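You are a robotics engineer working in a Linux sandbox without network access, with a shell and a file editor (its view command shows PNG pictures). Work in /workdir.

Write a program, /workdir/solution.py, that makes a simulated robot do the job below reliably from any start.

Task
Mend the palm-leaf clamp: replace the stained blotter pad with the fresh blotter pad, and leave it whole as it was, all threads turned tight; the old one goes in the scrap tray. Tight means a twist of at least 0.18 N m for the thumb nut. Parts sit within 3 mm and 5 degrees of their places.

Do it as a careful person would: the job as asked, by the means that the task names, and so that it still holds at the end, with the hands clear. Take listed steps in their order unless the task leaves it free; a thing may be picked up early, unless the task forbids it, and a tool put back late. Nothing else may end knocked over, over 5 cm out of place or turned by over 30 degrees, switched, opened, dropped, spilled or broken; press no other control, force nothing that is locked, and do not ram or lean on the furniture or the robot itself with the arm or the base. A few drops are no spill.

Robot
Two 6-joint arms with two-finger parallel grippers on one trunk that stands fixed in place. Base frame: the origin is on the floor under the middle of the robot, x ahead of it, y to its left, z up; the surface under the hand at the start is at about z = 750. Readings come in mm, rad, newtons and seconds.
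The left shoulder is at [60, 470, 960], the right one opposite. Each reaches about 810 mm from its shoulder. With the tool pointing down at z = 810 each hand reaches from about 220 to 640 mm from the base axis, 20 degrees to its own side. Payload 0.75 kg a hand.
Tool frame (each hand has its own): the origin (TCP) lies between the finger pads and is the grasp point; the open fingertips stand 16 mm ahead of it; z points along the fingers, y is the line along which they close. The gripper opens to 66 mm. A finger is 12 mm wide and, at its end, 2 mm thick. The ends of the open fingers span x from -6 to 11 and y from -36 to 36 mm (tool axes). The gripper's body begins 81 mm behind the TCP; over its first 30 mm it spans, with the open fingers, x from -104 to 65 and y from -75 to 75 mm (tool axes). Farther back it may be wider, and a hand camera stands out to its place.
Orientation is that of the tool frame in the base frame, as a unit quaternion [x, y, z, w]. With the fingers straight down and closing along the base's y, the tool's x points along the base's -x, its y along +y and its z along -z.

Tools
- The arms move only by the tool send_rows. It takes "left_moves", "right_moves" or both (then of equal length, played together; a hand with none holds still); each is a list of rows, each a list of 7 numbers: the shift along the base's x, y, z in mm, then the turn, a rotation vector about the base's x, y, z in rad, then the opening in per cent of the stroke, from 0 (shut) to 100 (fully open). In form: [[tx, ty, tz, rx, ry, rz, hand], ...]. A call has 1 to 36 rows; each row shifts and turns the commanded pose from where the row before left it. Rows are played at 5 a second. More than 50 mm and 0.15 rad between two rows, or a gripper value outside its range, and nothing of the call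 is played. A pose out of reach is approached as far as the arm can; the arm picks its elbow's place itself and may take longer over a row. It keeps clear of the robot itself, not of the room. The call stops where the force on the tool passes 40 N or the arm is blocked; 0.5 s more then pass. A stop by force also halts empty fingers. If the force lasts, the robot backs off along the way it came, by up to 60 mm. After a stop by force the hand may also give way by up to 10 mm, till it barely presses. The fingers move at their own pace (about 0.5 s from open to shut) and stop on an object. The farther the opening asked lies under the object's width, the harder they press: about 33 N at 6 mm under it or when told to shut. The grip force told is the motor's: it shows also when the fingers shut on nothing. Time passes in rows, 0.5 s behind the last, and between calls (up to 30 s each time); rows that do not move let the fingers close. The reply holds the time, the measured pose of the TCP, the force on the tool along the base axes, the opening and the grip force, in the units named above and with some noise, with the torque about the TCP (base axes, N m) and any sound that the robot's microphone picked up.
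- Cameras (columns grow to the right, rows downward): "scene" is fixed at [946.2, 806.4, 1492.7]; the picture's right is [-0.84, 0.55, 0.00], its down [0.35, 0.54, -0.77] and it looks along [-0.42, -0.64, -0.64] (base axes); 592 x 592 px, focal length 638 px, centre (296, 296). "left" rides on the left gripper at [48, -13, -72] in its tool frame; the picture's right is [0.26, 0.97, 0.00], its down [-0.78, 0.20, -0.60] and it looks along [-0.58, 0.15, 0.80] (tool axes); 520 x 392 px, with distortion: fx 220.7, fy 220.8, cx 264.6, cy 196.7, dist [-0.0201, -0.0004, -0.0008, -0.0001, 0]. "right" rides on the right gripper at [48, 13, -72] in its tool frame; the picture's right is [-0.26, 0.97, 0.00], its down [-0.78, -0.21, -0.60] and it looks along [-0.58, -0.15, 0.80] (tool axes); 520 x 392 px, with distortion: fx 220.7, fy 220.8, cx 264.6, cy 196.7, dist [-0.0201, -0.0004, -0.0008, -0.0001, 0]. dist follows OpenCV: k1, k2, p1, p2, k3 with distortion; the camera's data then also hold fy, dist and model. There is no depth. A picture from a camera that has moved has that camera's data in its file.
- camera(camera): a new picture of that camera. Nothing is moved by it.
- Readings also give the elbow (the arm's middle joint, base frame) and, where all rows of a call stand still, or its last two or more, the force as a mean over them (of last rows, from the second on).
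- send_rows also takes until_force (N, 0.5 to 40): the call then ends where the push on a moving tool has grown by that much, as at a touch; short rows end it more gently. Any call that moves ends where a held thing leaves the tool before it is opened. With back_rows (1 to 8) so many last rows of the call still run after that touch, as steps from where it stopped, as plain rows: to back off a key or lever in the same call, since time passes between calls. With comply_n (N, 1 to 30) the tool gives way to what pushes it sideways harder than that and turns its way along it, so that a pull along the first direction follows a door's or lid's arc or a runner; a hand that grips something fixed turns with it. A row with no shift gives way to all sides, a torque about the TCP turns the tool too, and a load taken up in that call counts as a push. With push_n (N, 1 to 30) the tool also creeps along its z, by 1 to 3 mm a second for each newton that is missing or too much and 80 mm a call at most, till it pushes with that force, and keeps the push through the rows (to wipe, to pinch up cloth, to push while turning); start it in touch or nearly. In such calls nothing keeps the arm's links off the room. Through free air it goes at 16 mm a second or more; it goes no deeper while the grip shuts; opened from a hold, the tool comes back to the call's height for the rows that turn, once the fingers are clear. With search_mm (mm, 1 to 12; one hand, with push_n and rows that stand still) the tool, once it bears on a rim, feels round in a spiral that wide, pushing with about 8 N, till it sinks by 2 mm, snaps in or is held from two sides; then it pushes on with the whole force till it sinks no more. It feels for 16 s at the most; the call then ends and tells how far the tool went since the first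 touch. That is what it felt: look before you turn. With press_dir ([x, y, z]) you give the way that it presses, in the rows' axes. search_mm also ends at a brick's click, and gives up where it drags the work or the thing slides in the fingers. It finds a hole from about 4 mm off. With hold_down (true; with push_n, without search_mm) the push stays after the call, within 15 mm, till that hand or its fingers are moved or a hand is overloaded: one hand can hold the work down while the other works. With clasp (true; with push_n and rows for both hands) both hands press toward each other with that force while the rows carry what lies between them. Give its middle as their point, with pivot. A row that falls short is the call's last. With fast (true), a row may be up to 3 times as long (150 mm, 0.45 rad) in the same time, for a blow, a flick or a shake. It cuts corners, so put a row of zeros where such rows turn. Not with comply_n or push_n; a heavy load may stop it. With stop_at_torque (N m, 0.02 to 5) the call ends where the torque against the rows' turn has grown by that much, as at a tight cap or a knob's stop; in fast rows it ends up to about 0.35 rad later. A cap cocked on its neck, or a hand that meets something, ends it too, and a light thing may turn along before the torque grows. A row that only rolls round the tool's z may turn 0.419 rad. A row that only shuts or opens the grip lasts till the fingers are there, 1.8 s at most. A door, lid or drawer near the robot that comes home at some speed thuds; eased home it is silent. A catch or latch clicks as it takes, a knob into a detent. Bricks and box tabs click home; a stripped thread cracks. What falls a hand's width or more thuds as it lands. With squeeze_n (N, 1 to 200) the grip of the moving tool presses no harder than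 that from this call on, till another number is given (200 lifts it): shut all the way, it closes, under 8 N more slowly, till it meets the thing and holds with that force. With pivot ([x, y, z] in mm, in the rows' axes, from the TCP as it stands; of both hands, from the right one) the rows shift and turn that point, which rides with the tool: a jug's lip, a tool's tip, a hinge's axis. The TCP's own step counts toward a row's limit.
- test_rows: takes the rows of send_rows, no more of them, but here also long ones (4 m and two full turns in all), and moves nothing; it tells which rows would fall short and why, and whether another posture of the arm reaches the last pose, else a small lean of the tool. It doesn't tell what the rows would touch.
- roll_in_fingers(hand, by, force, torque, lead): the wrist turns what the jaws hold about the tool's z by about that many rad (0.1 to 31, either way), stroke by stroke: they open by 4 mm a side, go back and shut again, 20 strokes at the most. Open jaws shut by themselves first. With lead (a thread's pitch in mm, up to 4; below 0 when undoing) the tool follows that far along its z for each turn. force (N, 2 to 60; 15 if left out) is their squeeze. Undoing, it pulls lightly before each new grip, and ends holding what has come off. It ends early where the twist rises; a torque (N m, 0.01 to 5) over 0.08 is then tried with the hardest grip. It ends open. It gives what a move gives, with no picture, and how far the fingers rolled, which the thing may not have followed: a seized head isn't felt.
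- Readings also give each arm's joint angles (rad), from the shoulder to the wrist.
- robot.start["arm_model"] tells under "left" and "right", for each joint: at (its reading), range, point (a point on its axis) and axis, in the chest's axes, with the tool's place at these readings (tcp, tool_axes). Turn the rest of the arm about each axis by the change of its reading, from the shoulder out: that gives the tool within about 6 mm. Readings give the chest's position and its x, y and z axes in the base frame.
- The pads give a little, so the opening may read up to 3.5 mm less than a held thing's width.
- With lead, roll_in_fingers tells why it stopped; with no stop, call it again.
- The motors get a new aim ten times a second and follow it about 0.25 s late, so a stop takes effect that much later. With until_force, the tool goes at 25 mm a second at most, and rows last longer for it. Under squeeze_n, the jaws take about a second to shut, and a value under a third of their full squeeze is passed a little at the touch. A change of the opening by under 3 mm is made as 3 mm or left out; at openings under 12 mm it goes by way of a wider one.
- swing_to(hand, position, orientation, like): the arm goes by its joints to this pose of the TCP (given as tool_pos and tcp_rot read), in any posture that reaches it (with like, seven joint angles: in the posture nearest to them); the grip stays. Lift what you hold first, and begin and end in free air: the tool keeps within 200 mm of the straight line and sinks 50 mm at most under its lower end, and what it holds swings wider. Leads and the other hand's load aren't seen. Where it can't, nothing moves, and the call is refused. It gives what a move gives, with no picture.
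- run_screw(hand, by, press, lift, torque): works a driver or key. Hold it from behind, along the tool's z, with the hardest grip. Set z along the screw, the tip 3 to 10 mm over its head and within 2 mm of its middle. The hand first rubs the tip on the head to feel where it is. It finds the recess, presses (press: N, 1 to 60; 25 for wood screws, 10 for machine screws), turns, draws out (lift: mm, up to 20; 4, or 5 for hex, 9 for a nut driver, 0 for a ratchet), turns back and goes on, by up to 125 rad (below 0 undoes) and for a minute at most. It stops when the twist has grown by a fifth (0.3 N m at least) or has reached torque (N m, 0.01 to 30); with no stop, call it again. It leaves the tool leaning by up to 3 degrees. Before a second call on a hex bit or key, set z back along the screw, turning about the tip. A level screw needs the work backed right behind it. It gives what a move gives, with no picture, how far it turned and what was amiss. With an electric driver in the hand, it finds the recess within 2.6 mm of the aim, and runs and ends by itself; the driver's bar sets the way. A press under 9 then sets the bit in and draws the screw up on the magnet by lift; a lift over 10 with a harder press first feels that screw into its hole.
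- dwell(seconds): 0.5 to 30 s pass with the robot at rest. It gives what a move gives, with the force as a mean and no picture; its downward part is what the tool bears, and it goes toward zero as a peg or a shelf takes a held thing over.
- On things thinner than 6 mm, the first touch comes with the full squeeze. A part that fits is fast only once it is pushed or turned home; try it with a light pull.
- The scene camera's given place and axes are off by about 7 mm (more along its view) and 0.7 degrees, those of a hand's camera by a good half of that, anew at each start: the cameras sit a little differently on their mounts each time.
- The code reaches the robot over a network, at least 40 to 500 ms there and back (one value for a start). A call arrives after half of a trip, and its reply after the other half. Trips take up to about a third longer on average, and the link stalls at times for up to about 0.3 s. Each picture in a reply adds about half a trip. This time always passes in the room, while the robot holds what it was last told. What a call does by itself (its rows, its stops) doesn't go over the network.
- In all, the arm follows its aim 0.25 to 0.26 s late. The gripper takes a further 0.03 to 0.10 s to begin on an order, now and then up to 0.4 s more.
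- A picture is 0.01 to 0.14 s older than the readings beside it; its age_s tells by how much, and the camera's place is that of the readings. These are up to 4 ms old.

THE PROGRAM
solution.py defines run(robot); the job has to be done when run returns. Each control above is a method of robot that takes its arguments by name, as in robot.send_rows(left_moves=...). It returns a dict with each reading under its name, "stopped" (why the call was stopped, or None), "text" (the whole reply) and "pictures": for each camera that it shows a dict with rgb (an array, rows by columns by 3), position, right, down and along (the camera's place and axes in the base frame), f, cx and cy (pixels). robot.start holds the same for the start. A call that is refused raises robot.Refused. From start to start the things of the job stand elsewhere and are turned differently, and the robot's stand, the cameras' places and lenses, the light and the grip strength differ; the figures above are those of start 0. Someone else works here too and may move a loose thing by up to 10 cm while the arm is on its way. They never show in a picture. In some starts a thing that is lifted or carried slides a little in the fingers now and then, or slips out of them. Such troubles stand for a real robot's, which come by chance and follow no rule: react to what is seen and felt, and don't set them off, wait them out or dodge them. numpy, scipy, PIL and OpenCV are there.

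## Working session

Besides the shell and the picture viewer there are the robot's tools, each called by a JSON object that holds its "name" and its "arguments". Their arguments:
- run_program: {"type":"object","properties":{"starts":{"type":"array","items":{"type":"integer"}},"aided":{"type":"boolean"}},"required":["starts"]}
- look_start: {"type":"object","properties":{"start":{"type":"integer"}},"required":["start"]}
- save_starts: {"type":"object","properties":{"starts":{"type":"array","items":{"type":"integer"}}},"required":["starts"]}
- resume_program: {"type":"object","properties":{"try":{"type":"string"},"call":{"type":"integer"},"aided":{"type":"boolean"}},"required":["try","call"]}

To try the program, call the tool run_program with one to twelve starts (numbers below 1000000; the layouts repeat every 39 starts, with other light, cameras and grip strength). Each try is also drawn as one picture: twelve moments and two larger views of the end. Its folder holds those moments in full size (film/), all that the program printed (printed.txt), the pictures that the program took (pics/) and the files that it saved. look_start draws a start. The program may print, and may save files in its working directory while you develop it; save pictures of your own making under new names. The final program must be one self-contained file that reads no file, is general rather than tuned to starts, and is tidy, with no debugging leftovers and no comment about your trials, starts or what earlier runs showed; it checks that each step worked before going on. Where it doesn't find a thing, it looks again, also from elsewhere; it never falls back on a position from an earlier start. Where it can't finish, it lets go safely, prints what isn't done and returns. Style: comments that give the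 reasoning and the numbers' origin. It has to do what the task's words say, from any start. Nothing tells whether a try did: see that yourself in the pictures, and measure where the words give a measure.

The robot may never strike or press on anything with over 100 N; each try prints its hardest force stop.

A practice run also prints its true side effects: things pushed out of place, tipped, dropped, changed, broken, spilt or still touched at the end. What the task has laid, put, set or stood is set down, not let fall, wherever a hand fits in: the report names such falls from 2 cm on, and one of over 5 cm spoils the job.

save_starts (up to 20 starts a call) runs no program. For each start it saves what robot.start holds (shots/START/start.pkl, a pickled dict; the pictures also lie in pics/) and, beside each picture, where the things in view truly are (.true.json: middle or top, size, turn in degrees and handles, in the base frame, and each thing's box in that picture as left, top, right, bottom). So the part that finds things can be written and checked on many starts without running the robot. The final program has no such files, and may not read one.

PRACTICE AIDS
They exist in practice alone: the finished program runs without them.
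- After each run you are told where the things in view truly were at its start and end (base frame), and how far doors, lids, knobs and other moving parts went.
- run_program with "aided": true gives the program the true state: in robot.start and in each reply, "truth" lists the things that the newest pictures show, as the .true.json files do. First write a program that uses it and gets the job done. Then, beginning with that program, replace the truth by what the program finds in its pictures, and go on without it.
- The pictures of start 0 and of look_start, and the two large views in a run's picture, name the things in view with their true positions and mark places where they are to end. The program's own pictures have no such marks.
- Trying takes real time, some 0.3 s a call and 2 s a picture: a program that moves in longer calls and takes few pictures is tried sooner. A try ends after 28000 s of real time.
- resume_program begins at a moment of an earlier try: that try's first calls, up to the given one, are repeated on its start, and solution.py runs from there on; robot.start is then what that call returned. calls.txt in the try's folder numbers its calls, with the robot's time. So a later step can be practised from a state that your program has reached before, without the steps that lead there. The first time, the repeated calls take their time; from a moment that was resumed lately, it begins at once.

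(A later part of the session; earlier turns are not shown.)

```bash
cd /workdir && grep -n "" runs/025_start16/dbg.txt | sed -n '/#359 t/,/#385 /p' | cut -c1-220 | head -28; echo;  grep -n "" runs/025_start16/dbg.txt | sed -n '/#536 t/,/#575 /p' | cut -c1-200 | head -48
```

```text
370:#359 t=577.4 put_on_posts ['left', 'fresh pad']
371:     #360 move l [414.  38. 878.] miss [ 2.8  1.9 -0.6] [ 0.3 -0.   0.1] F [-10.4, 12.5, -2.4] r 572
372:  #361 hold fresh pad [(115, 1.0, 0)] OK gap 49.0 moved [-0.  0. -0.] [ 0.  0. -0.] at [417.1  18.  862.3] tilt [-0.  -0.3] true [412.0, 20.0, 862.0] -90.0 0
373:     #362 down l [414.  38. 868.] miss [-0.2 -1.  -0.5] [ 0.2 -0.1  0.1] F [1.1, -0.7, 0.4] r 570
374:     #363 down l [414.  38. 868.] miss [-1.5  1.7 -3.2] [0.3 0.3 0.1] F [-3.1, 2.8, -0.6] r 570
375:     #364 down l [414.  38. 868.] miss [-0.7 -0.4  1. ] [-0.3 -0.1 -0.4] F [4.9, -4.5, 0.6] r 570
376:     #365 down* l [414.  38. 857.] miss [ 1.  -1.4  1.5] [-0.2 -0.2  0. ] F [-3.7, 5.3, -0.3] r 568
377:  #366 hold fresh pad [(115, 1.0, 0)] OK gap 49.0 moved [-0. -0.  0.] [ 0. -0.  0.] at [415.3  14.6 843.6] tilt [-0.1  0.2] true [410.0, 17.0, 843.0] -90.0 0
378:     #367 move* l [414.  38. 844.] miss [ 1.4 -2.  10.1] [-0.6 -0.6 -0. ] F [2.7, -3.8, 15.3] r 566
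379:  #368 hold fresh pad [(115, 1.0, 0)] OK gap 49.0 moved [ 0.1  0.  -0.2] [ 0.1 -0.6  0. ] at [415.8  14.  838.9] tilt [-0.5 -0. ] true [410.0, 16.0, 839.0] -90.0 1
380:     #369 move* l [414.  38. 839.] miss [ 1.4 -2.  15. ] [-0.9 -0.8  0. ] F [0.6, -0.3, 19.4] r 563
381:  #370 hold fresh pad [(116, 1.0, 0)] OK gap 49.0 moved [ 0.1 -0.  -0.3] [-0.1 -0.8 -0. ] at [415.9  13.8 838.9] tilt [-0.9  0.1] true [411.0, 16.0, 839.0] -90.0 1
382:     #371 move* l [414.  38. 839.] miss [ 1.5 -2.1 14.8] [-0.7 -0.7 -0.2] F [0.5, -0.1, 20.5] r 561
383:  #372 hold fresh pad [(116, 1.0, 0)] OK gap 49.0 moved [ 0.1  0.  -0.2] [-0.  -0.6  0. ] at [415.9  13.8 838.9] tilt [-0.7  0. ] true [411.0, 16.0, 839.0] -90.0 1
384:     #373 move* l [414.  38. 839.] miss [ 1.5 -2.1 14.9] [-0.8 -0.6 -0.1] F [-0.3, 0.1, 20.0] r 559
385:  #374 hold fresh pad [(116, 1.0, 0)] OK gap 49.0 moved [ 0.2  0.  -0.2] [ 0.1 -0.8 -0. ] at [415.9  13.9 838.9] tilt [-0.5 -0. ] true [411.0, 16.0, 839.0] -90.0 1
386:     #375 move* l [414.  39. 839.] miss [ 1.5 -2.1 14.9] [-1.1 -0.8 -0.1] F [-2.0, 1.7, 19.6] r 557
387:  #376 hold fresh pad [(116, 1.0, 0)] OK gap 49.0 moved [ 0.1 -0.  -0.3] [-0.1 -1.   0. ] at [416.   13.7 839. ] tilt [-0.9  0.1] true [411.0, 16.0, 839.0] -90.0 1
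388:     #377 move* l [414.  39. 839.] miss [ 1.5 -1.8 14.8] [-0.9 -0.8 -0.1] F [-1.2, 2.0, 17.4] r 554
389:  #378 hold fresh pad [(116, 1.0, 0)] OK gap 49.0 moved [ 0.1 -0.  -0.3] [ 0.1 -0.9  0. ] at [416.   14.1 839. ] tilt [-0.7  0. ] true [411.0, 16.0, 839.0] -90.0 1
390:     #379 move* l [414.  39. 839.] miss [ 1.6 -1.9 14.9] [-1.3 -0.7 -0.1] F [-4.6, 5.2, 17.1] r 551
391:  #380 hold fresh pad [(116, 1.0, 0)] OK gap 49.0 moved [ 0.2  0.  -0.4] [-0.  -1.2  0. ] at [416.   13.9 839. ] tilt [-0.7  0.1] true [411.0, 16.0, 839.0] -90.0 1
392:     #383 move l [416.  37. 899.] miss [-0.3 -0.1 -3.4] [ 0.2  0.4 -0.3] F [1.6, -0.4, -5.2] r 560
393:  #384 see l clamp   [(66, 0.3, 0), (51, 0.16, 0)] FAIL [414.3  16.1 750. ] 90.0 true [409.0, 17.0, 797.0] -90.0 0 err [-0.2   0.33 -0.65  0.68 -0.7  -0.03] 0.9s
394:!!! #384 Trying again: the fresh pad isn't seen in its place.
395:#384 t=607.1 recover []
396:#384 t=607.1 empty_hands []
397:     #387 move l [416.  37. 957.] miss [-0.   1.5 -2.1] [ 0.2 -0.2 -0.1] F [-2.1, 3.2, -4.5] r 578

564:=== #536 t=855.1 STEP screw the left nut tight
565:#536 t=855.1 start_thread ['left', 'left nut']
566:#536 t=855.1 sight_posts ['left']
567:     #537 move l [413.  80. 900.] miss [-1.4  0.2 -0.4] [ 0.  -0.  -0.2] F [10.4, -12.5, 0.8] r 543
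568:  #538 see l clamp   [(313, 0.84, 0)] OK [412.8  15.7 750. ] 89.5 true [409.0, 17.0, 797.0] -90.0 0 err [ 0.09  0.33 -0.66  0.62 -0.78 -0.02] 0.8s
569:     posts [-0.7  0.1  0. ] [412.7  15. ] 89.47
570:     #539 move l [413.  80. 870.] miss [-0.8 -0.3  1.3] [-0.1 -0.1 -0. ] F [1.8, -2.0, 3.4] r 537
571:  #540 see l clamp   [(258, 0.79, 0)] OK [413.2  15.8 750. ] 89.4 true [409.0, 17.0, 797.0] -90.0 0 err [ 0.09  0.32 -0.68  0.57 -0.81 -0.02] 0.7s
572:     posts [-1.2  0.   0. ] [413.1  14.6] 89.45
573:#540 t=862.1 take_nut ['left', 'left nut']
574:     #541 move l [304. 120. 824.] miss [-1.6 -0.5  2.7] [-0.1  0.  -0.1] F [1.1, -2.3, 3.5] r 431
575:  #542 see l left nut   [(60, 1.0, 0)] OK [303.3 119.  751. ] 0.2 true [299.0, 122.0, 758.0] 157.0 0 err [ 0.09  0.32 -0.67  0.57 -0.81 -0.02] 0.0s
576:     #543 down l [303. 119. 779.] miss [-0.1 -0.  -0.2] [-0.1 -0.2 -0. ] F [1.0, -1.3, -0.7] r 427
577:  #544 see l left nut   [(60, 1.0, 0)] OK [303.4 118.5 750.2] 0.2 true [299.0, 122.0, 758.0] 157.0 0 err [ 0.09  0.32 -0.67  0.57 -0.81 -0.02] 0.0s
578:     #545 down l [303. 119. 772.] miss [ 0.5  0.3 -0.3] [-0.1  0.1 -0. ] F [-0.4, 0.4, 1.0] r 427
579:  #546 see l left nut   [(60, 1.0, 0)] OK [303.2 118.2 750.2] 0.2 true [299.0, 122.0, 758.0] 157.0 0 err [ 0.09  0.33 -0.67  0.57 -0.81 -0.02] 0.0s
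580:     #547 grip left nut gap 25.1 force 28.8 moved [-0.2  0.2  0.1]
581:     #548 move* l [304. 119. 803.] miss [ 0.8 -0.5 -0.3] [0.4 0.3 0.4] F [0.3, 0.3, -6.0] r 429
582:  #549 hold left nut [(38, 0.95, 0)] OK gap 25.1 moved [-0.  -0.4 -0.3] [ 0.1 -0.1 -0. ] at [304.2 117.3 788.4] tilt [ 0.2 -0.5] true [300.0, 122.0, 789.0] 158.0 1
583:     #550 move l [414.  80. 885.] miss [0.2 2.3 0.6] [-0.1  0.1  0.3] F [-1.7, 2.2, -4.4] r 541
584:  #551 hold left nut [(40, 0.96, 0)] OK gap 25.1 moved [ 0.2 -0.1 -0.3] [0.1 0.1 0. ] at [415.4  82.  871.2] tilt [ 0.2 -0.2] true [410.0, 85.0, 872.0] -112.0 0
585:     #552 down l [412.  79. 870.] miss [ 0.8  1.  -0.1] [0.  0.2 0.3] F [2.1, -1.2, 0.4] r 537
586:     #553 down l [412.  79. 870.] miss [-0.6 -0.1  0.8] [ 0. -0.  0.] F [0.2, -1.8, -0.7] r 537
587:     #554 down* l [412.  79. 862.] miss [ 0.8 -0.6  2.7] [ 0.  -0.  -0.1] F [4.5, -4.1, 6.1] r 535
588:     #555 sweep [-2.3 -1.1  2.2] [0.  0.1 0. ] F [-11.5, 12.2, 3.1] Mz 0.05 gap 25.1
589:     #556 move* l [413.  79. 871.] miss [-3.9 -0.2 -5.3] [ 0.7  0.8 -0.5] F [-3.3, 2.6, -15.4] r 538
590:     #557 move* l [413.  79. 864.] miss [-2.4  0.4  0.2] [ 0.5  0.6 -0.3] F [4.6, -5.8, 1.4] r 537
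591:     pull False [-2.5  0.5  0.3] grip 28.5
592:     #560 sweep [-0.4 -0.4  0.5] [ 0.   0.1 -0.5] F [-1.7, 2.3, -1.5] Mz -0.03 gap 50.1
593:  #561 see l left nut   [(59, 0.98, 0)] OK [411.8  79.3 841.5] 89.4 true [406.0, 82.0, 849.0] 68.0 0 err [ 0.09  0.31 -0.68  0.57 -0.81 -0.02] 0.0s
594:     #562 down l [412.  79. 864.] miss [-0.6 -0.8  1. ] [0.  0.1 0.2] F [-3.3, 4.3, 0.9] r 535
595:  #563 see l left nut   [(58, 0.97, 0)] OK [412.   79.1 841.5] 89.4 true [406.0, 82.0, 849.0] 68.0 0 err [ 0.09  0.31 -0.68  0.57 -0.81 -0.02] 0.0s
596:     #564 grip left nut gap 25.2 force 23.6 moved [ 1.   0.6 -0. ]
597:#564 t=906.0 tighten ['left', 'left nut']
598:     #565 sweep [-1.2 -1.8  0.8] [-0.1  0.1  0.3] F [2.1, -2.4, 2.9] Mz -0.02 gap 25.2
599:     #566 sweep [-2.5 -0.8  0.5] [ 0.3  0.3 -0.1] F [-0.1, -1.3, 3.8] Mz 0.03 gap 25.2
600:     #567 sweep [-2.6 -0.5  0.5] [0.4 0.4 0. ] F [-1.0, 0.2, 1.3] Mz -0.01 gap 25.2
601:     #569 sweep [ 0.  -0.7  0.7] [-0.1 -0.1 -0.5] F [2.7, -2.8, -0.4] Mz 0.0 gap 49.1
602:  #570 see l left nut   [(59, 0.98, 0)] OK [411.9  78.8 841.5] 89.4 true [407.0, 82.0, 849.0] -113.0 0 err [ 0.09  0.31 -0.68  0.56 -0.81 -0.02] 0.0s
603:     #571 grip left nut gap 25.2 force 25.6 moved [ 0.3  0.4 -0. ]
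604:     #572 sweep [-0.9 -1.5  0.4] [-0.1 -0.   0.2] F [-2.3, 1.6, -0.1] Mz 0.02 gap 25.2
605:     #573 sweep [-2.4 -0.4  0.2] [0.2 0.4 0.3] F [1.7, -0.6, 2.6] Mz 0.05 gap 25.2
606:     #574 sweep [-2.4 -0.1  0.2] [0.2 0.4 0.3] F [-6.0, 6.0, 0.0] Mz 0.02 gap 25.2
607:     #576 sweep [-0.1 -1.3  0.2] [-0.2 -0.3 -0.5] F [0.7, -0.9, 0.1] Mz -0.02 gap 49.1
608:  #577 see l left nut   [(58, 0.97, 0)] OK [412.1  78.9 840.8] 89.4 true [407.0, 82.0, 848.0] 68.0 0 err [ 0.09  0.3  -0.69  0.56 -0.81 -0.02] 0.0s
609:     #578 down l [412.  79. 863.] miss [ 0.1 -0.7 -0.4] [ 0.  -0.1 -0.3] F [0.2, -1.1, 0.7] r 536
610:  #579 see l left nut   [(58, 0.97, 0)] OK [412.1  79.2 840.9] 89.4 true [407.0, 82.0, 848.0] 68.0 0 err [ 0.1   0.3  -0.69  0.56 -0.82 -0.02] 0.0s
611:     #580 grip left nut gap 25.1 force 26.1 moved [0.2 0.5 0. ]
```

```bash
cd /workdir && ls && ls dev && wc -l dev/p*.py dev/hooks.py
```

```text
dev
pics
runs
shots
solution.py
start0
v
an2.py
an3.pkl
an3.py
an4.py
an5.py
an6.py
an7.py
an8.py
arm1.py
arm2.py
base0.py
build.sh
e1.py
e2.py
e3.py
e4.py
e5.py
e6.py
e7.py
fing.py
hooks.py
kin0.py
mock.py
mont.py
mt.py
p1_geo.py
p2_vis.py
p3_arm.py
p4_job.py
pics.py
plot.py
pp.py
res.sh
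rp.py
sol.py
t1.py
vis0.py
vis1.py
x1.py
x2.py
x3.py
x4.py
z1.py
  123 dev/p1_geo.py
  425 dev/p2_vis.py
  356 dev/p3_arm.py
  653 dev/p4_job.py
   13 dev/pics.py
    9 dev/plot.py
   17 dev/pp.py
  131 dev/hooks.py
 1727 total
```

```bash
cd /workdir && cat dev/p1_geo.py
```

```text
"""Mend the palm-leaf clamp: swap its stained blotter pad for the fresh one.

The two thumb nuts come off, the plates above the stained pad go onto a pile, the
stained pad goes into the scrap tray, and the clamp is built up again round the
fresh pad.  What only the other arm can reach is passed on by way of the table.

Two things make this hard.  The hand is not where the motors say, so every grip
and every fit is aimed with the hand's own camera, by fitting the known shape of
the thing to the edges in the picture.  And the joints are soft and sticky, so the
commands are led by a model of sag and friction that is learnt as the arm moves.

Lengths are in mm and angles in rad; poses are 4 x 4 matrices in the base frame.
"""
import cv2
import numpy as np
from scipy.spatial.transform import Rotation

TABLE = 750.0

# The clamp: a bed with two posts, on which plates with two holes are stacked.
LENGTH = 250.0              # of every plate
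BED = (290.0, 70.0, 15.0)
POST_AT = 65.0              # posts and holes lie this far either side of the middle
POST_TOP = 93.0             # over the table
POST_RADIUS, POST_FLAT = 3.0, 2.2     # radii of a post and of its top within the chamfer
HOLE_RADIUS = 4.2
NUT_RADIUS, NUT_HEIGHT, BORE_RADIUS = 13.8, 16.0, 2.8
PITCH = 1.0                 # of the thread
THREAD_TURNS = 5.5          # from tight to free
TRAY = (290.0, 100.0, 22.0)
TRAY_FLOOR = 4.0

# The hand and the arm.
STROKE = 66.0               # the gripper's full opening
TIP = 16.6                  # the fingertips stand this far ahead of the TCP
WRIST = 199.7               # from the wrist's centre to the TCP
FULL_REACH = 596.0          # shoulder to wrist; at 606 the elbow is straight
EASY_REACH = 578.0          # beyond this the nearly straight arm is hard to steer
UP = np.array([0.0, 0.0, 1.0])


class Mishap(Exception):
    """A step went wrong in a way that is worth another go."""


class Failure(Exception):
    """The job can't be finished."""


# ---------------------------------------------------------------- geometry

def rot(vector):
    return cv2.Rodrigues(np.array(vector, float))[0]


def rotvec(R):
    return Rotation.from_matrix(R).as_rotvec()


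def pose(R=np.eye(3), p=(0, 0, 0)):
    T = np.eye(4)
    T[:3, :3], T[:3, 3] = R, p
    return T


def inverse(T):
    return pose(T[:3, :3].T, -T[:3, :3].T @ T[:3, 3])


def apply(T, points):
    return np.asarray(points, float) @ T[:3, :3].T + T[:3, 3]


def twist(x):
    return pose(rot(x[3:]), x[:3])


def untwist(T):
    return np.r_[T[:3, 3], rotvec(T[:3, :3])]


def flat(x, y, z, yaw):
    return pose(rot(yaw * UP), (x, y, z))


def yaw_of(T):
    return np.arctan2(T[1, 0], T[0, 0])


def raised(T, height):
    return pose(p=height * UP) @ T


def turned(T, point, angle):
    """The pose turned about the vertical through the point."""
    R = rot(angle * UP)
    return pose(R, point - R @ point) @ T


def upright(T):
    return T[2, 2] < -0.9999


def between(A, B, share):
    turn = rotvec(B[:3, :3] @ A[:3, :3].T)
    return pose(rot(share * turn) @ A[:3, :3], A[:3, 3] + share * (B[:3, 3] - A[:3, 3]))


def apart(A, B):
    """Distance and angle between two poses."""
    return np.linalg.norm(A[:3, 3] - B[:3, 3]), np.linalg.norm(rotvec(A[:3, :3].T @ B[:3, :3]))


def hand_pose(point, heading, lean=0.0, ahead=0.0):
    """The hand pointing down, its camera looking toward heading and its fingers leaning that
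    way.  They close level, across the heading; point lies on their axis, ahead of the TCP."""
    R = rot(heading * UP) @ np.diag([-1.0, 1.0, -1.0]) @ rot([0, -lean, 0])
    return pose(R, point - ahead * R[:, 2])


def ramp(x, zero, one):
    return np.clip((x - zero) / (one - zero), 0, 1)
```

```bash
cd /workdir && cat dev/p2_vis.py
```

```text
# ---------------------------------------------------------------- shapes

class Shape:
    """Points along a thing's edges with their directions, and the boxes that can hide them.
    The origin is the middle of the underside, and x runs along the thing."""

    def __init__(self, tolerance=1.0):
        self.lines, self.boxes = [], []
        self.tolerance = tolerance      # pixels by which an edge may miss and still count as met

    def line(self, a, b, weight=1.0, spacing=4.0):
        a, b = np.array(a, float), np.array(b, float)
        length = np.linalg.norm(b - a)
        along = (b - a) / length
        steps = np.linspace(3, length - 3, max(2, int(length / spacing)))[:, None]    # corners are blurred
        self.lines.append((a + steps * along, np.tile(along, (len(steps), 1)), weight))

    def circle(self, centre, radius, count, weight=1.0, start=0.0, span=2 * np.pi):
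        angle = start + (np.arange(count) + 0.5) * span / count
        cos, sin, zero = np.cos(angle), np.sin(angle), np.zeros(count)
        self.lines.append((centre + radius * np.c_[cos, sin, zero], np.c_[-sin, cos, zero], weight))

    def rectangle(self, length, width, z, weight=1.0):
        corners = np.array([(-1, -1), (1, -1), (1, 1), (-1, 1), (-1, -1)]) * (length / 2, width / 2)
        for k in range(4):
            self.line((*corners[k], z), (*corners[k + 1], z), weight, 2.5 if k % 2 else 5.0)

    def box(self, length, width, low, high, x=0.0):
        self.boxes.append((np.array([x - length / 2, -width / 2, low]), np.array([x + length / 2, width / 2, high])))

    def seen_from(self, eye):
        """Points, directions, weights and line numbers of what the boxes don't hide."""
        points, along = (np.vstack([line[k] for line in self.lines]) for k in (0, 1))
        number = np.concatenate([[k] * len(line[0]) for k, line in enumerate(self.lines)])
        weight = np.array([line[2] for line in self.lines])[number]
        ray = eye - points
        ray[np.abs(ray) < 1e-9] = 1e-9
        seen = np.ones(len(points), bool)
        for low, high in self.boxes:
            a, b = (low + 0.05 - points) / ray, (high - 0.05 - points) / ray
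            enter, leave = np.minimum(a, b).max(1), np.maximum(a, b).min(1)
            seen &= (leave <= np.maximum(enter, 0)) | (enter >= 1)
        return points[seen], along[seen], weight[seen], number[seen]


class Thing:
    """A box-shaped thing that is told from the others by its colour."""

    def __init__(self, name, colour, length, width, height):
        self.name, self.colour = name, colour
        self.length, self.width, self.height = length, width, height
        self.pose = None        # where it was last seen
        self.rest = TABLE       # the height of what it lies on
        self.askew = False      # it has fallen, and may lie at any height and tilt
        self.twin = None        # another thing that looks the same

    def face(self):
        """Colour, length, width, foot and top of the part that it is found by."""
        return self.colour, self.length, self.width, 0.0, self.height

    def outline(self, eye):
        """The border of that part's colour, anticlockwise: a side that faces the eye ends at its foot."""
        _, length, width, foot, top = self.face()
        shape = Shape(2.0)
        corners = np.array([(-1, -1), (1, -1), (1, 1), (-1, 1), (-1, -1)]) * (length / 2, width / 2)
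        for a, b in zip(corners, corners[1:]):
            middle = (a + b) / 2
            z = foot if (eye[:2] - middle) @ middle > 0 else top
            shape.line((*a, z), (*b, z), spacing=3.0 if a[0] == b[0] else 6.0)
        return shape

    def shape(self, eye):
        shape = Shape()
        shape.rectangle(self.length, self.width, self.height)
        shape.rectangle(self.length, self.width, 0.0, 0.3)     # the foot is soft with shadow
        shape.box(self.length, self.width, 0.0, self.height)
        return shape

    def corners(self):
        return np.array([(x * self.length / 2, y * self.width / 2, z * self.height)
                         for x in (-1, 1) for y in (-1, 1) for z in (0, 1)])


class Plate(Thing):
    def __init__(self, name, colour, width, height):
        super().__init__(name, colour, LENGTH, width, height)

    def shape(self, eye):
        shape = super().shape(eye)
        for x in (-POST_AT, POST_AT):
            shape.circle((x, 0, self.height), HOLE_RADIUS, 12)
        return shape


class Nut(Thing):
    def __init__(self, name, post):
        super().__init__(name, "yellow", 2 * NUT_RADIUS, 2 * NUT_RADIUS, NUT_HEIGHT)
        self.post = post        # where its post stands along the clamp
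        self.turns = 0.0        # how far it is undone

    def outline(self, eye):
        shape = Shape(1.7)                                      # the rim is knurled
        shape.circle((0, 0, NUT_HEIGHT), NUT_RADIUS, 48)        # only the top is yellow; the rim mirrors
        return shape

    def shape(self, eye):
        shape = self.outline(eye)
        shape.circle((0, 0, NUT_HEIGHT), BORE_RADIUS, 12)
        return shape


class Clamp(Thing):
    def __init__(self, plates, nuts):
        super().__init__("clamp", None, BED[0], BED[1], POST_TOP)
        self.plates, self.nuts = plates, nuts       # what is on it now, from the bed up

    def top(self):
        return BED[2] + sum(plate.height for plate in self.plates)

    def at(self, along, across, height):
        return self.pose @ pose(p=(along, across, height))

    def nut_height(self, nut):
        return TABLE + self.top() + PITCH * np.clip(nut.turns, 0, THREAD_TURNS)

    def place_parts(self):
        """Give what is on the clamp the poses that follow from the clamp's own."""
        z = BED[2]
        for plate in self.plates:
            plate.pose, z = self.at(0, 0, z), z + plate.height
        for nut in self.nuts:
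            nut.rest = self.nut_height(nut)
            nut.pose = self.at(nut.post, 0, nut.rest - TABLE)

    def corners(self):
        return super().corners() * (1, 1, 1 + NUT_HEIGHT / POST_TOP * bool(self.nuts))

    def face(self):
        plate = self.plates[-1]
        return plate.colour, LENGTH, plate.width, self.top() - plate.height, self.top()

    def shape(self, eye):
        # The plates have play on the posts; the top one's edges are the surest to be seen.
        shape = Shape()
        shape.rectangle(BED[0], BED[1], BED[2], 0.4)
        shape.rectangle(BED[0], BED[1], 0.0, 0.2)
        shape.box(BED[0], BED[1], 0.0, BED[2])
        z = BED[2]
        for plate in self.plates:
            if z == BED[2] or plate.width > self.plates[0].width:
                shape.rectangle(LENGTH, plate.width, z, 0.4)
            shape.rectangle(LENGTH, plate.width, z + plate.height, 1.0 if plate is self.plates[-1] else 0.4)
            shape.box(LENGTH, plate.width, z, z + plate.height)
            z += plate.height
        for nut in self.nuts:
            shape.box(nut.length, nut.width, z, z + NUT_HEIGHT + THREAD_TURNS * PITCH, nut.post)
        for x in self.bare_posts():
            shape.circle((x, 0, z), HOLE_RADIUS, 24)
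            shape.box(1.7 * POST_RADIUS, 1.7 * POST_RADIUS, z, POST_TOP, x)
        return shape

    def bare_posts(self):
        return [x for x in (-POST_AT, POST_AT) if all(nut.post != x for nut in self.nuts)]

    def post_outline(self, x, eye):
        """Two lines across the view of the post, and the far side of its chamfer."""
        shape, across = Shape(), np.cross(UP, eye - (x, 0, 0))
        shape.circle((x, 0, POST_TOP - 0.6), POST_RADIUS, 12, start=np.arctan2(across[1], across[0]), span=np.pi)
        for side in POST_RADIUS * np.outer((-1, 1), across / np.linalg.norm(across)):
            shape.line(side + (x, 0, self.top() - 2), side + (x, 0, POST_TOP + 1), spacing=1.5)
        return shape


# ---------------------------------------------------------------- pictures

# Colours are told by the logarithms r = ln(R / G), b = ln(B / G) and v = mean ln(RGB), of
# which r and b barely change with the light.  Each limit lies between the colour's own
# values and those of the wooden table (r = 0.21, b = -0.18, v = 4.8).
COLOURS = {
    "red": lambda r, b, v: ramp(r + b, 0.1, 0.3) * ramp(r, 0.1, 0.2),
    "white": lambda r, b, v: ramp(b - r, -0.22, -0.1) * ramp(b - r, 0.35, 0.2) * ramp(v, 4.5, 4.9),
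    "blue": lambda r, b, v: ramp(b - r, 0.15, 0.35) * ramp(v, 3.4, 3.8),
    "yellow": lambda r, b, v: ramp(-b - r, 0.12, 0.28) * ramp(v, 3.6, 4.0),
    "green": lambda r, b, v: ramp(r, 0.08, -0.02) * ramp(b - r, 0.4, 0.28) * ramp(v, 5.3, 5.0) * ramp(v, 3.4, 3.8),
    "wood": lambda r, b, v: ramp(r - b, 0.14, 0.24) * ramp(np.abs(r + b), 0.25, 0.15) * ramp(v, 3.7, 4.0),
}

# One finger in the tool frame, with x counted from the axis that the hand turns about and y from
# its inner face: the three edges that the hand's camera sees (tip, back and outer) and the
# corners of all that it hides.
FINGER_EDGES = [((6.4, 0, TIP), (-0.2, 0, TIP), 8),
                ((-2.5, 0.33, 13.3), (-23.2, 5.94, -43.3), 20),
                ((8.86, 3.43, 13.8), (15.82, 18.16, -20.7), 20)]
FINGER_HULL = np.array([(8.3, 0, TIP), (-1.3, 0, TIP), (-25.6, 6.6, -50), (-41, 10, -70), (-41, 60, -70),
                        (24, 60, -40), (21, 22, -22), (17.7, 22.1, -25), (8.3, 2.2, TIP)])


class View:
    """One picture of a hand's camera.  Points are given in the camera's frame."""

    def __init__(self, picture, joints, gap):
        self.joints, self.gap = joints, gap
        self.rgb = picture["rgb"].astype("f4")
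        self.focus = np.array([picture["f"], picture.get("fy", picture["f"])])
        self.centre = np.array([picture["cx"], picture["cy"]])
        self.lens = picture.get("dist", np.zeros(5))
        log = np.log(cv2.GaussianBlur(self.rgb, (0, 0), 0.8) + 10)
        self.logs = log[..., 0] - log[..., 1], log[..., 2] - log[..., 1], log.mean(2)
        self.clear = np.pad(np.ones(np.subtract(log.shape[:2], 6), "u1"), 3)

    def colour(self, name):
        return COLOURS[name](*self.logs).astype("f4")

    def project(self, points):
        x, y = np.moveaxis(points[..., :2] / np.maximum(points[..., 2:], 1e-3), -1, 0)
        k1, k2, p1, p2, _ = self.lens
        r2 = np.minimum(x * x + y * y, 4)       # the lens model folds back far outside the picture
        gain = 1 + k1 * r2 + k2 * r2 * r2
        bent = np.stack([x * gain + 2 * p1 * x * y + p2 * (r2 + 2 * x * x),
                         y * gain + 2 * p2 * x * y + p1 * (r2 + 2 * y * y)], -1)
        return np.clip(bent * self.focus + self.centre, -3000, 3000)

    def cover(self, points):
        """Leave out the part of the picture that these points span."""
        hull = cv2.convexHull(self.project(points[points[:, 2] > 2]).round().astype("i4"))
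        cv2.fillConvexPoly(self.clear, hull, 0)
        cv2.polylines(self.clear, [hull], True, 0, 7)

    def sample(self, image, pixels, how=cv2.INTER_LINEAR):
        grid = pixels.reshape(len(pixels), -1, 2).astype("f4")
        values = cv2.remap(image, grid, None, how, borderMode=cv2.BORDER_REPLICATE)
        return values.reshape(pixels.shape[:-1] + image.shape[2:])

    def shows(self, points):
        return (points[..., 2] > 15) & (self.sample(self.clear, self.project(points), cv2.INTER_NEAREST) > 0)

    def from_above(self, colour, camera, xs, ys, z):
        """A map of the level plane at z: +1 where it has the colour, -1 where not, 0 where unseen."""
        x, y = np.meshgrid(xs, ys)
        points = apply(inverse(camera), np.dstack([x, y, np.full_like(x, z)]))
        return (2 * self.sample(self.colour(colour), self.project(points)) - 1) * self.shows(points)

    def edges(self, image, pixels, normals, reach, falling):
        """Offset along each normal, to a fraction of a pixel, and strength of the best edge near by."""
        steps = np.arange(-reach - 1.5, reach + 1.51, 0.5)
        sideways = np.array([-1, 0, 1.0])[:, None] * (normals[:, ::-1] * (-1, 1))[:, None, None]
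        grid = pixels[:, None, None] + steps[:, None, None] * normals[:, None, None] + sideways
        profile = self.sample(image, grid, cv2.INTER_CUBIC).mean(2)
        slope = (profile[:, :-4] - profile[:, 4:]) / 2
        slope = np.maximum(slope, 0) if falling else np.linalg.norm(slope, axis=2)
        before, here, after, steps = slope[:, :-2], slope[:, 1:-1], slope[:, 2:], steps[3:-3]
        peaks = here * ((here >= before) & (here >= after))
        best = np.argmax(peaks * (1 - 0.5 * (steps / reach) ** 2), 1)
        rows = np.arange(len(best))
        a, b, c = before[rows, best], here[rows, best], after[rows, best]
        return steps[best] + 0.25 * np.clip((a - c) / np.minimum(a - 2 * b + c, -1e-6), -1, 1), peaks[rows, best]


def fit(view, shape_from, place, x, prior, image, reaches, falling=False):
    """Move the numbers x until the shape, put into the camera's frame by place(x), lies on the
    picture's edges.  prior is the inverse covariance of x about zero.  With falling, only edges
    count where the image drops toward the outside.  Gives x, its inverse covariance, and the
    number and the share of the shape's points that met an edge."""
    information, met, share = prior, 0, 0.0
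    for reach in reaches:
        T = place(x)
        eye = inverse(T)[:3, 3]
        shape = shape_from(eye)
        points, along, weight, number = shape.seen_from(eye)
        seen = view.shows(apply(T, points))
        if seen.sum() < 12:
            return x, prior, 0, 0.0
        points, along, weight, number = points[seen], along[seen], weight[seen], number[seen]
        pixels = view.project(apply(T, points))
        tangents = view.project(apply(T, points + 0.1 * along)) - pixels
        normals = tangents[:, ::-1] * (-1, 1) / (np.linalg.norm(tangents, axis=1)[:, None] + 1e-12)
        # Two lines under 3 pixels apart blur into each other.
        pairs = np.abs(pixels[:, None] - pixels).sum(2) + 1e3 * (number[:, None] == number)
        weight = weight * np.where(pairs.min(1) < 3, 0.1, 1.0)
        offset, strength = view.edges(image, pixels, normals, reach, falling)
        sharp = np.clip(strength / (0.2 if falling else 12.0), 0, 1) ** 2
        found = pixels + offset[:, None] * normals

        def misses(x):
            return ((view.project(apply(place(x), points)) - found) * normals).sum(1)

        miss = misses(x)
        J = np.array([(misses(x + 1e-5 * unit) - miss) / 1e-5 for unit in np.eye(len(x))]).T
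        for scale in (0.6, 0.4, 0.3, 0.25):     # stray edges are weighed down step by step
            w = weight * sharp / (1 + (miss / (scale * reach)) ** 2) ** 2
            information = J.T @ (J * w[:, None]) + prior
            step = -np.linalg.solve(information, J.T @ (w * miss) + prior @ x)
            x, miss = x + step, miss + J @ step
        good = (np.abs(miss) < shape.tolerance) & (sharp > 0.1)
        met, share = good.sum(), weight[good].sum() / weight.sum()
    return x, information, met, share


def match(view, thing, place, x, prior, expected=None):
    """Fit first to the border of the thing's colour, which can't be mistaken from far off, then
    to all its edges, which are exact but lie close together.  The last six numbers of x are the
    thing's own.  A long thing's far end hardly tells where it lies lengthwise, and the near hole
    draws the fit in from 2 mm only, so several starts are tried, also from the expected x."""
    colour = cv2.GaussianBlur(view.colour(thing.face()[0]), (0, 0), 0.7)
    x, _, _, border = fit(view, thing.outline, place, x, prior / 4, colour, (24, 12, 6, 4), True)
    fits = []
    for shift in [0] if isinstance(thing, Nut) else [0, -3, 3, -6, 6, -10, 10]:
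        for start in [x] if expected is None else [x, expected]:
            fits.append(fit(view, thing.shape, place, start + shift * np.eye(len(x))[-6], prior, view.rgb, (4, 3, 2, 2)))
        if max(share for *_, share in fits) > 0.95:
            break
    x, information, met, share = max(fits, key=lambda f: f[2] - f[0] @ prior @ f[0] / 2)
    return x, information, met, min(share, border + (0.1 if isinstance(thing, Nut) else 0.35))


def contrast(view, image, T, shape, offsets):
    """For each offset, the contrast along the shape's lines; as a root, so that a faint edge
    all along outweighs a glint."""
    points, along, _, _ = shape.seen_from(inverse(T)[:3, 3])
    if view.shows(apply(T, points)).mean() < 0.7:
        return -np.linalg.norm(offsets, axis=1)
    tangents = view.project(apply(T, points + 0.1 * along)) - view.project(apply(T, points))
    normals = tangents[:, ::-1] * (-1, 1) / np.linalg.norm(tangents, axis=1)[:, None]
    pixels = view.project(apply(T, points + offsets[:, None]))
    step = np.atleast_3d(view.sample(image, pixels + normals) - view.sample(image, pixels - normals))
    return np.sqrt(np.linalg.norm(step, axis=2)).mean(1)


def on_posts(view, camera, clamp):
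    """The clamp's pose, moved so that its posts lie where the picture shows them: the plates,
    which give most of its edges, have 1.3 mm of play.  The far post only tells the turn."""
    T = inverse(camera) @ clamp.pose
    eye = inverse(T)[:3, 3]
    x, *others = sorted(clamp.bare_posts(), key=lambda x: abs(x - eye[0]))
    steps = np.linspace(-3, 3, 61)
    grid = np.array([(dx, dy, 0) for dx in steps for dy in steps])
    if np.hypot(eye[0] - x, eye[1]) < 0.3 * (eye[2] - POST_TOP):
        # End on, it shows the two rims of its chamfer; an even grey within tells them from the hole's rim.
        rims = Shape()
        rims.circle((x, 0, POST_TOP), POST_FLAT, 20)
        rims.circle((x, 0, POST_TOP - 1), POST_RADIUS + 0.2, 20)
        within = grid[np.linalg.norm(grid, axis=1) < 0.7 * POST_FLAT][::17] + (x, 0, POST_TOP)
        uneven = view.sample(view.rgb, view.project(apply(T, within + grid[:, None]))).std(1)
        score = contrast(view, view.rgb, T, rims, grid) - np.sqrt(np.linalg.norm(uneven, axis=1))
    else:       # aslant it glints, and only its want of colour gives a clean outline
        score = contrast(view, np.minimum(view.logs[0], 0.6), T, clamp.post_outline(x, eye), grid)
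    near, turn = grid[score.argmax()], 0.0
    if others and POST_TOP - clamp.top() > 10:
        line = np.outer(steps, (0, 1, 0)) + (near[0], 0, 0)
        far = line[contrast(view, view.rgb, T, clamp.post_outline(others[0], eye), line).argmax()]
        turn = (far[1] - near[1]) / (others[0] - x)
    return clamp.pose @ flat(x + near[0], near[1], 0, turn) @ pose(p=(-x, 0, 0))


def candidates(view, camera, thing, rest, around, radius, yaws):
    """The three likeliest poses within the radius where a patch of the thing's colour and size lies flat."""
    colour, length, width, _, top = thing.face()
    cell = 1.0 if length < 50 else 2.0
    half = int((length / 2 + 14) / cell)
    steps = cell * np.arange(-half - int(radius / cell), half + int(radius / cell) + 1)
    seen = view.from_above(colour, camera, around[0] + steps, around[1] + steps, rest + top).astype("f4")
    x, y = np.meshgrid(*[cell * np.arange(-half, half + 1)] * 2)
    inner = steps[half:-half]
    scores = []
    for yaw in yaws:
        along, across = x * np.cos(yaw) + y * np.sin(yaw), y * np.cos(yaw) - x * np.sin(yaw)
        beyond = np.maximum(np.abs(along) - length / 2, np.abs(across) - width / 2)
        if isinstance(thing, Nut):
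            beyond = np.hypot(x, y) - NUT_RADIUS
        inside, border = beyond < 0, (beyond > 2) & (beyond < 10)
        # A perfect patch scores 1.6; a wide sheet of the same colour only 0.4.
        pattern = (inside / inside.sum() - 0.6 * border / border.sum()).astype("f4")
        scores.append(cv2.matchTemplate(seen, pattern, cv2.TM_CCORR))
    score = np.max(scores, 0) - 0.05 * np.hypot(*np.meshgrid(inner, inner)) / radius
    poses = []
    for _ in range(3):
        row, column = np.unravel_index(score.argmax(), score.shape)
        if score[row, column] < 0.3:
            break
        yaw = yaws[np.argmax([layer[row, column] for layer in scores])]
        poses.append(flat(around[0] + inner[column], around[1] + inner[row], rest, yaw))
        score[np.hypot(*np.meshgrid(inner - inner[column], inner - inner[row])) < 0.3 * length + 15] = 0
    return poses


def find_mount(views, nominal):
    """The camera's true pose in the tool frame, from where the fingers stand in its pictures.
    Nothing else is black in all of them."""
    view, grey = views[0], np.max([view.rgb.mean(2) for view in views], 0)
    points, normals = [], []
    for side in (-1, 1):
        inside = view.project(apply(inverse(nominal), (2, side * (view.gap / 2 + 5), -10)))
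        for a, b, count in FINGER_EDGES:
            points.append((np.linspace(a, b, count) + (0, view.gap / 2, 0)) * (1, side, 1))
            pixels = view.project(apply(inverse(nominal), points[-1]))
            across = np.gradient(pixels, axis=0)[:, ::-1] * (-1, 1)
            normals.append(across * (np.sign(((inside - pixels) * across).sum(1)) / np.linalg.norm(across, axis=1))[:, None])
    points, normals = np.vstack(points), np.vstack(normals)

    def mount(x):
        return pose(p=x[:3]) @ nominal @ pose(rot(x[3:]))

    # Of all shifts, begin with the one that has black 4 pixels inside the edges and light outside.
    shifts = np.stack(np.meshgrid(*[np.arange(-14, 15, 2.0)] * 3), -1).reshape(-1, 3)
    pixels, light = view.project(apply(inverse(nominal), points - shifts[:, None])), ramp(grey, 45, 90).astype("f4")
    score = (view.sample(light, pixels - 4 * normals) - view.sample(light, pixels + 4 * normals)).mean(1)
    x = np.r_[shifts[score.argmax()], np.zeros(3)]
    prior = np.diag(1 / np.repeat([3.5, 0.004], 3) ** 2)      # how far the mounts are said to be off
    for reach in (6, 3, 2.5):
        pixels = view.project(apply(inverse(mount(x)), points))
        offset, strength = view.edges(grey, pixels, normals, reach, True)
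        found = pixels + offset[:, None] * normals

        def misses(x):
            return ((view.project(apply(inverse(mount(x)), points)) - found) * normals).sum(1)

        for _ in range(4):
            miss = misses(x)
            J = np.array([(misses(x + 1e-5 * unit) - miss) / 1e-5 for unit in np.eye(6)]).T
            w = 8 * (strength > 5) / (1 + (6 * miss / reach) ** 2)
            x = x - np.linalg.solve(J.T @ (J * w[:, None]) + prior, J.T @ (w * miss) + prior @ x)
    if np.mean((np.abs(miss) < 1) & (strength > 5)) < 0.8:
        raise Mishap("the fingers aren't made out in the pictures")
    return mount(x)
```

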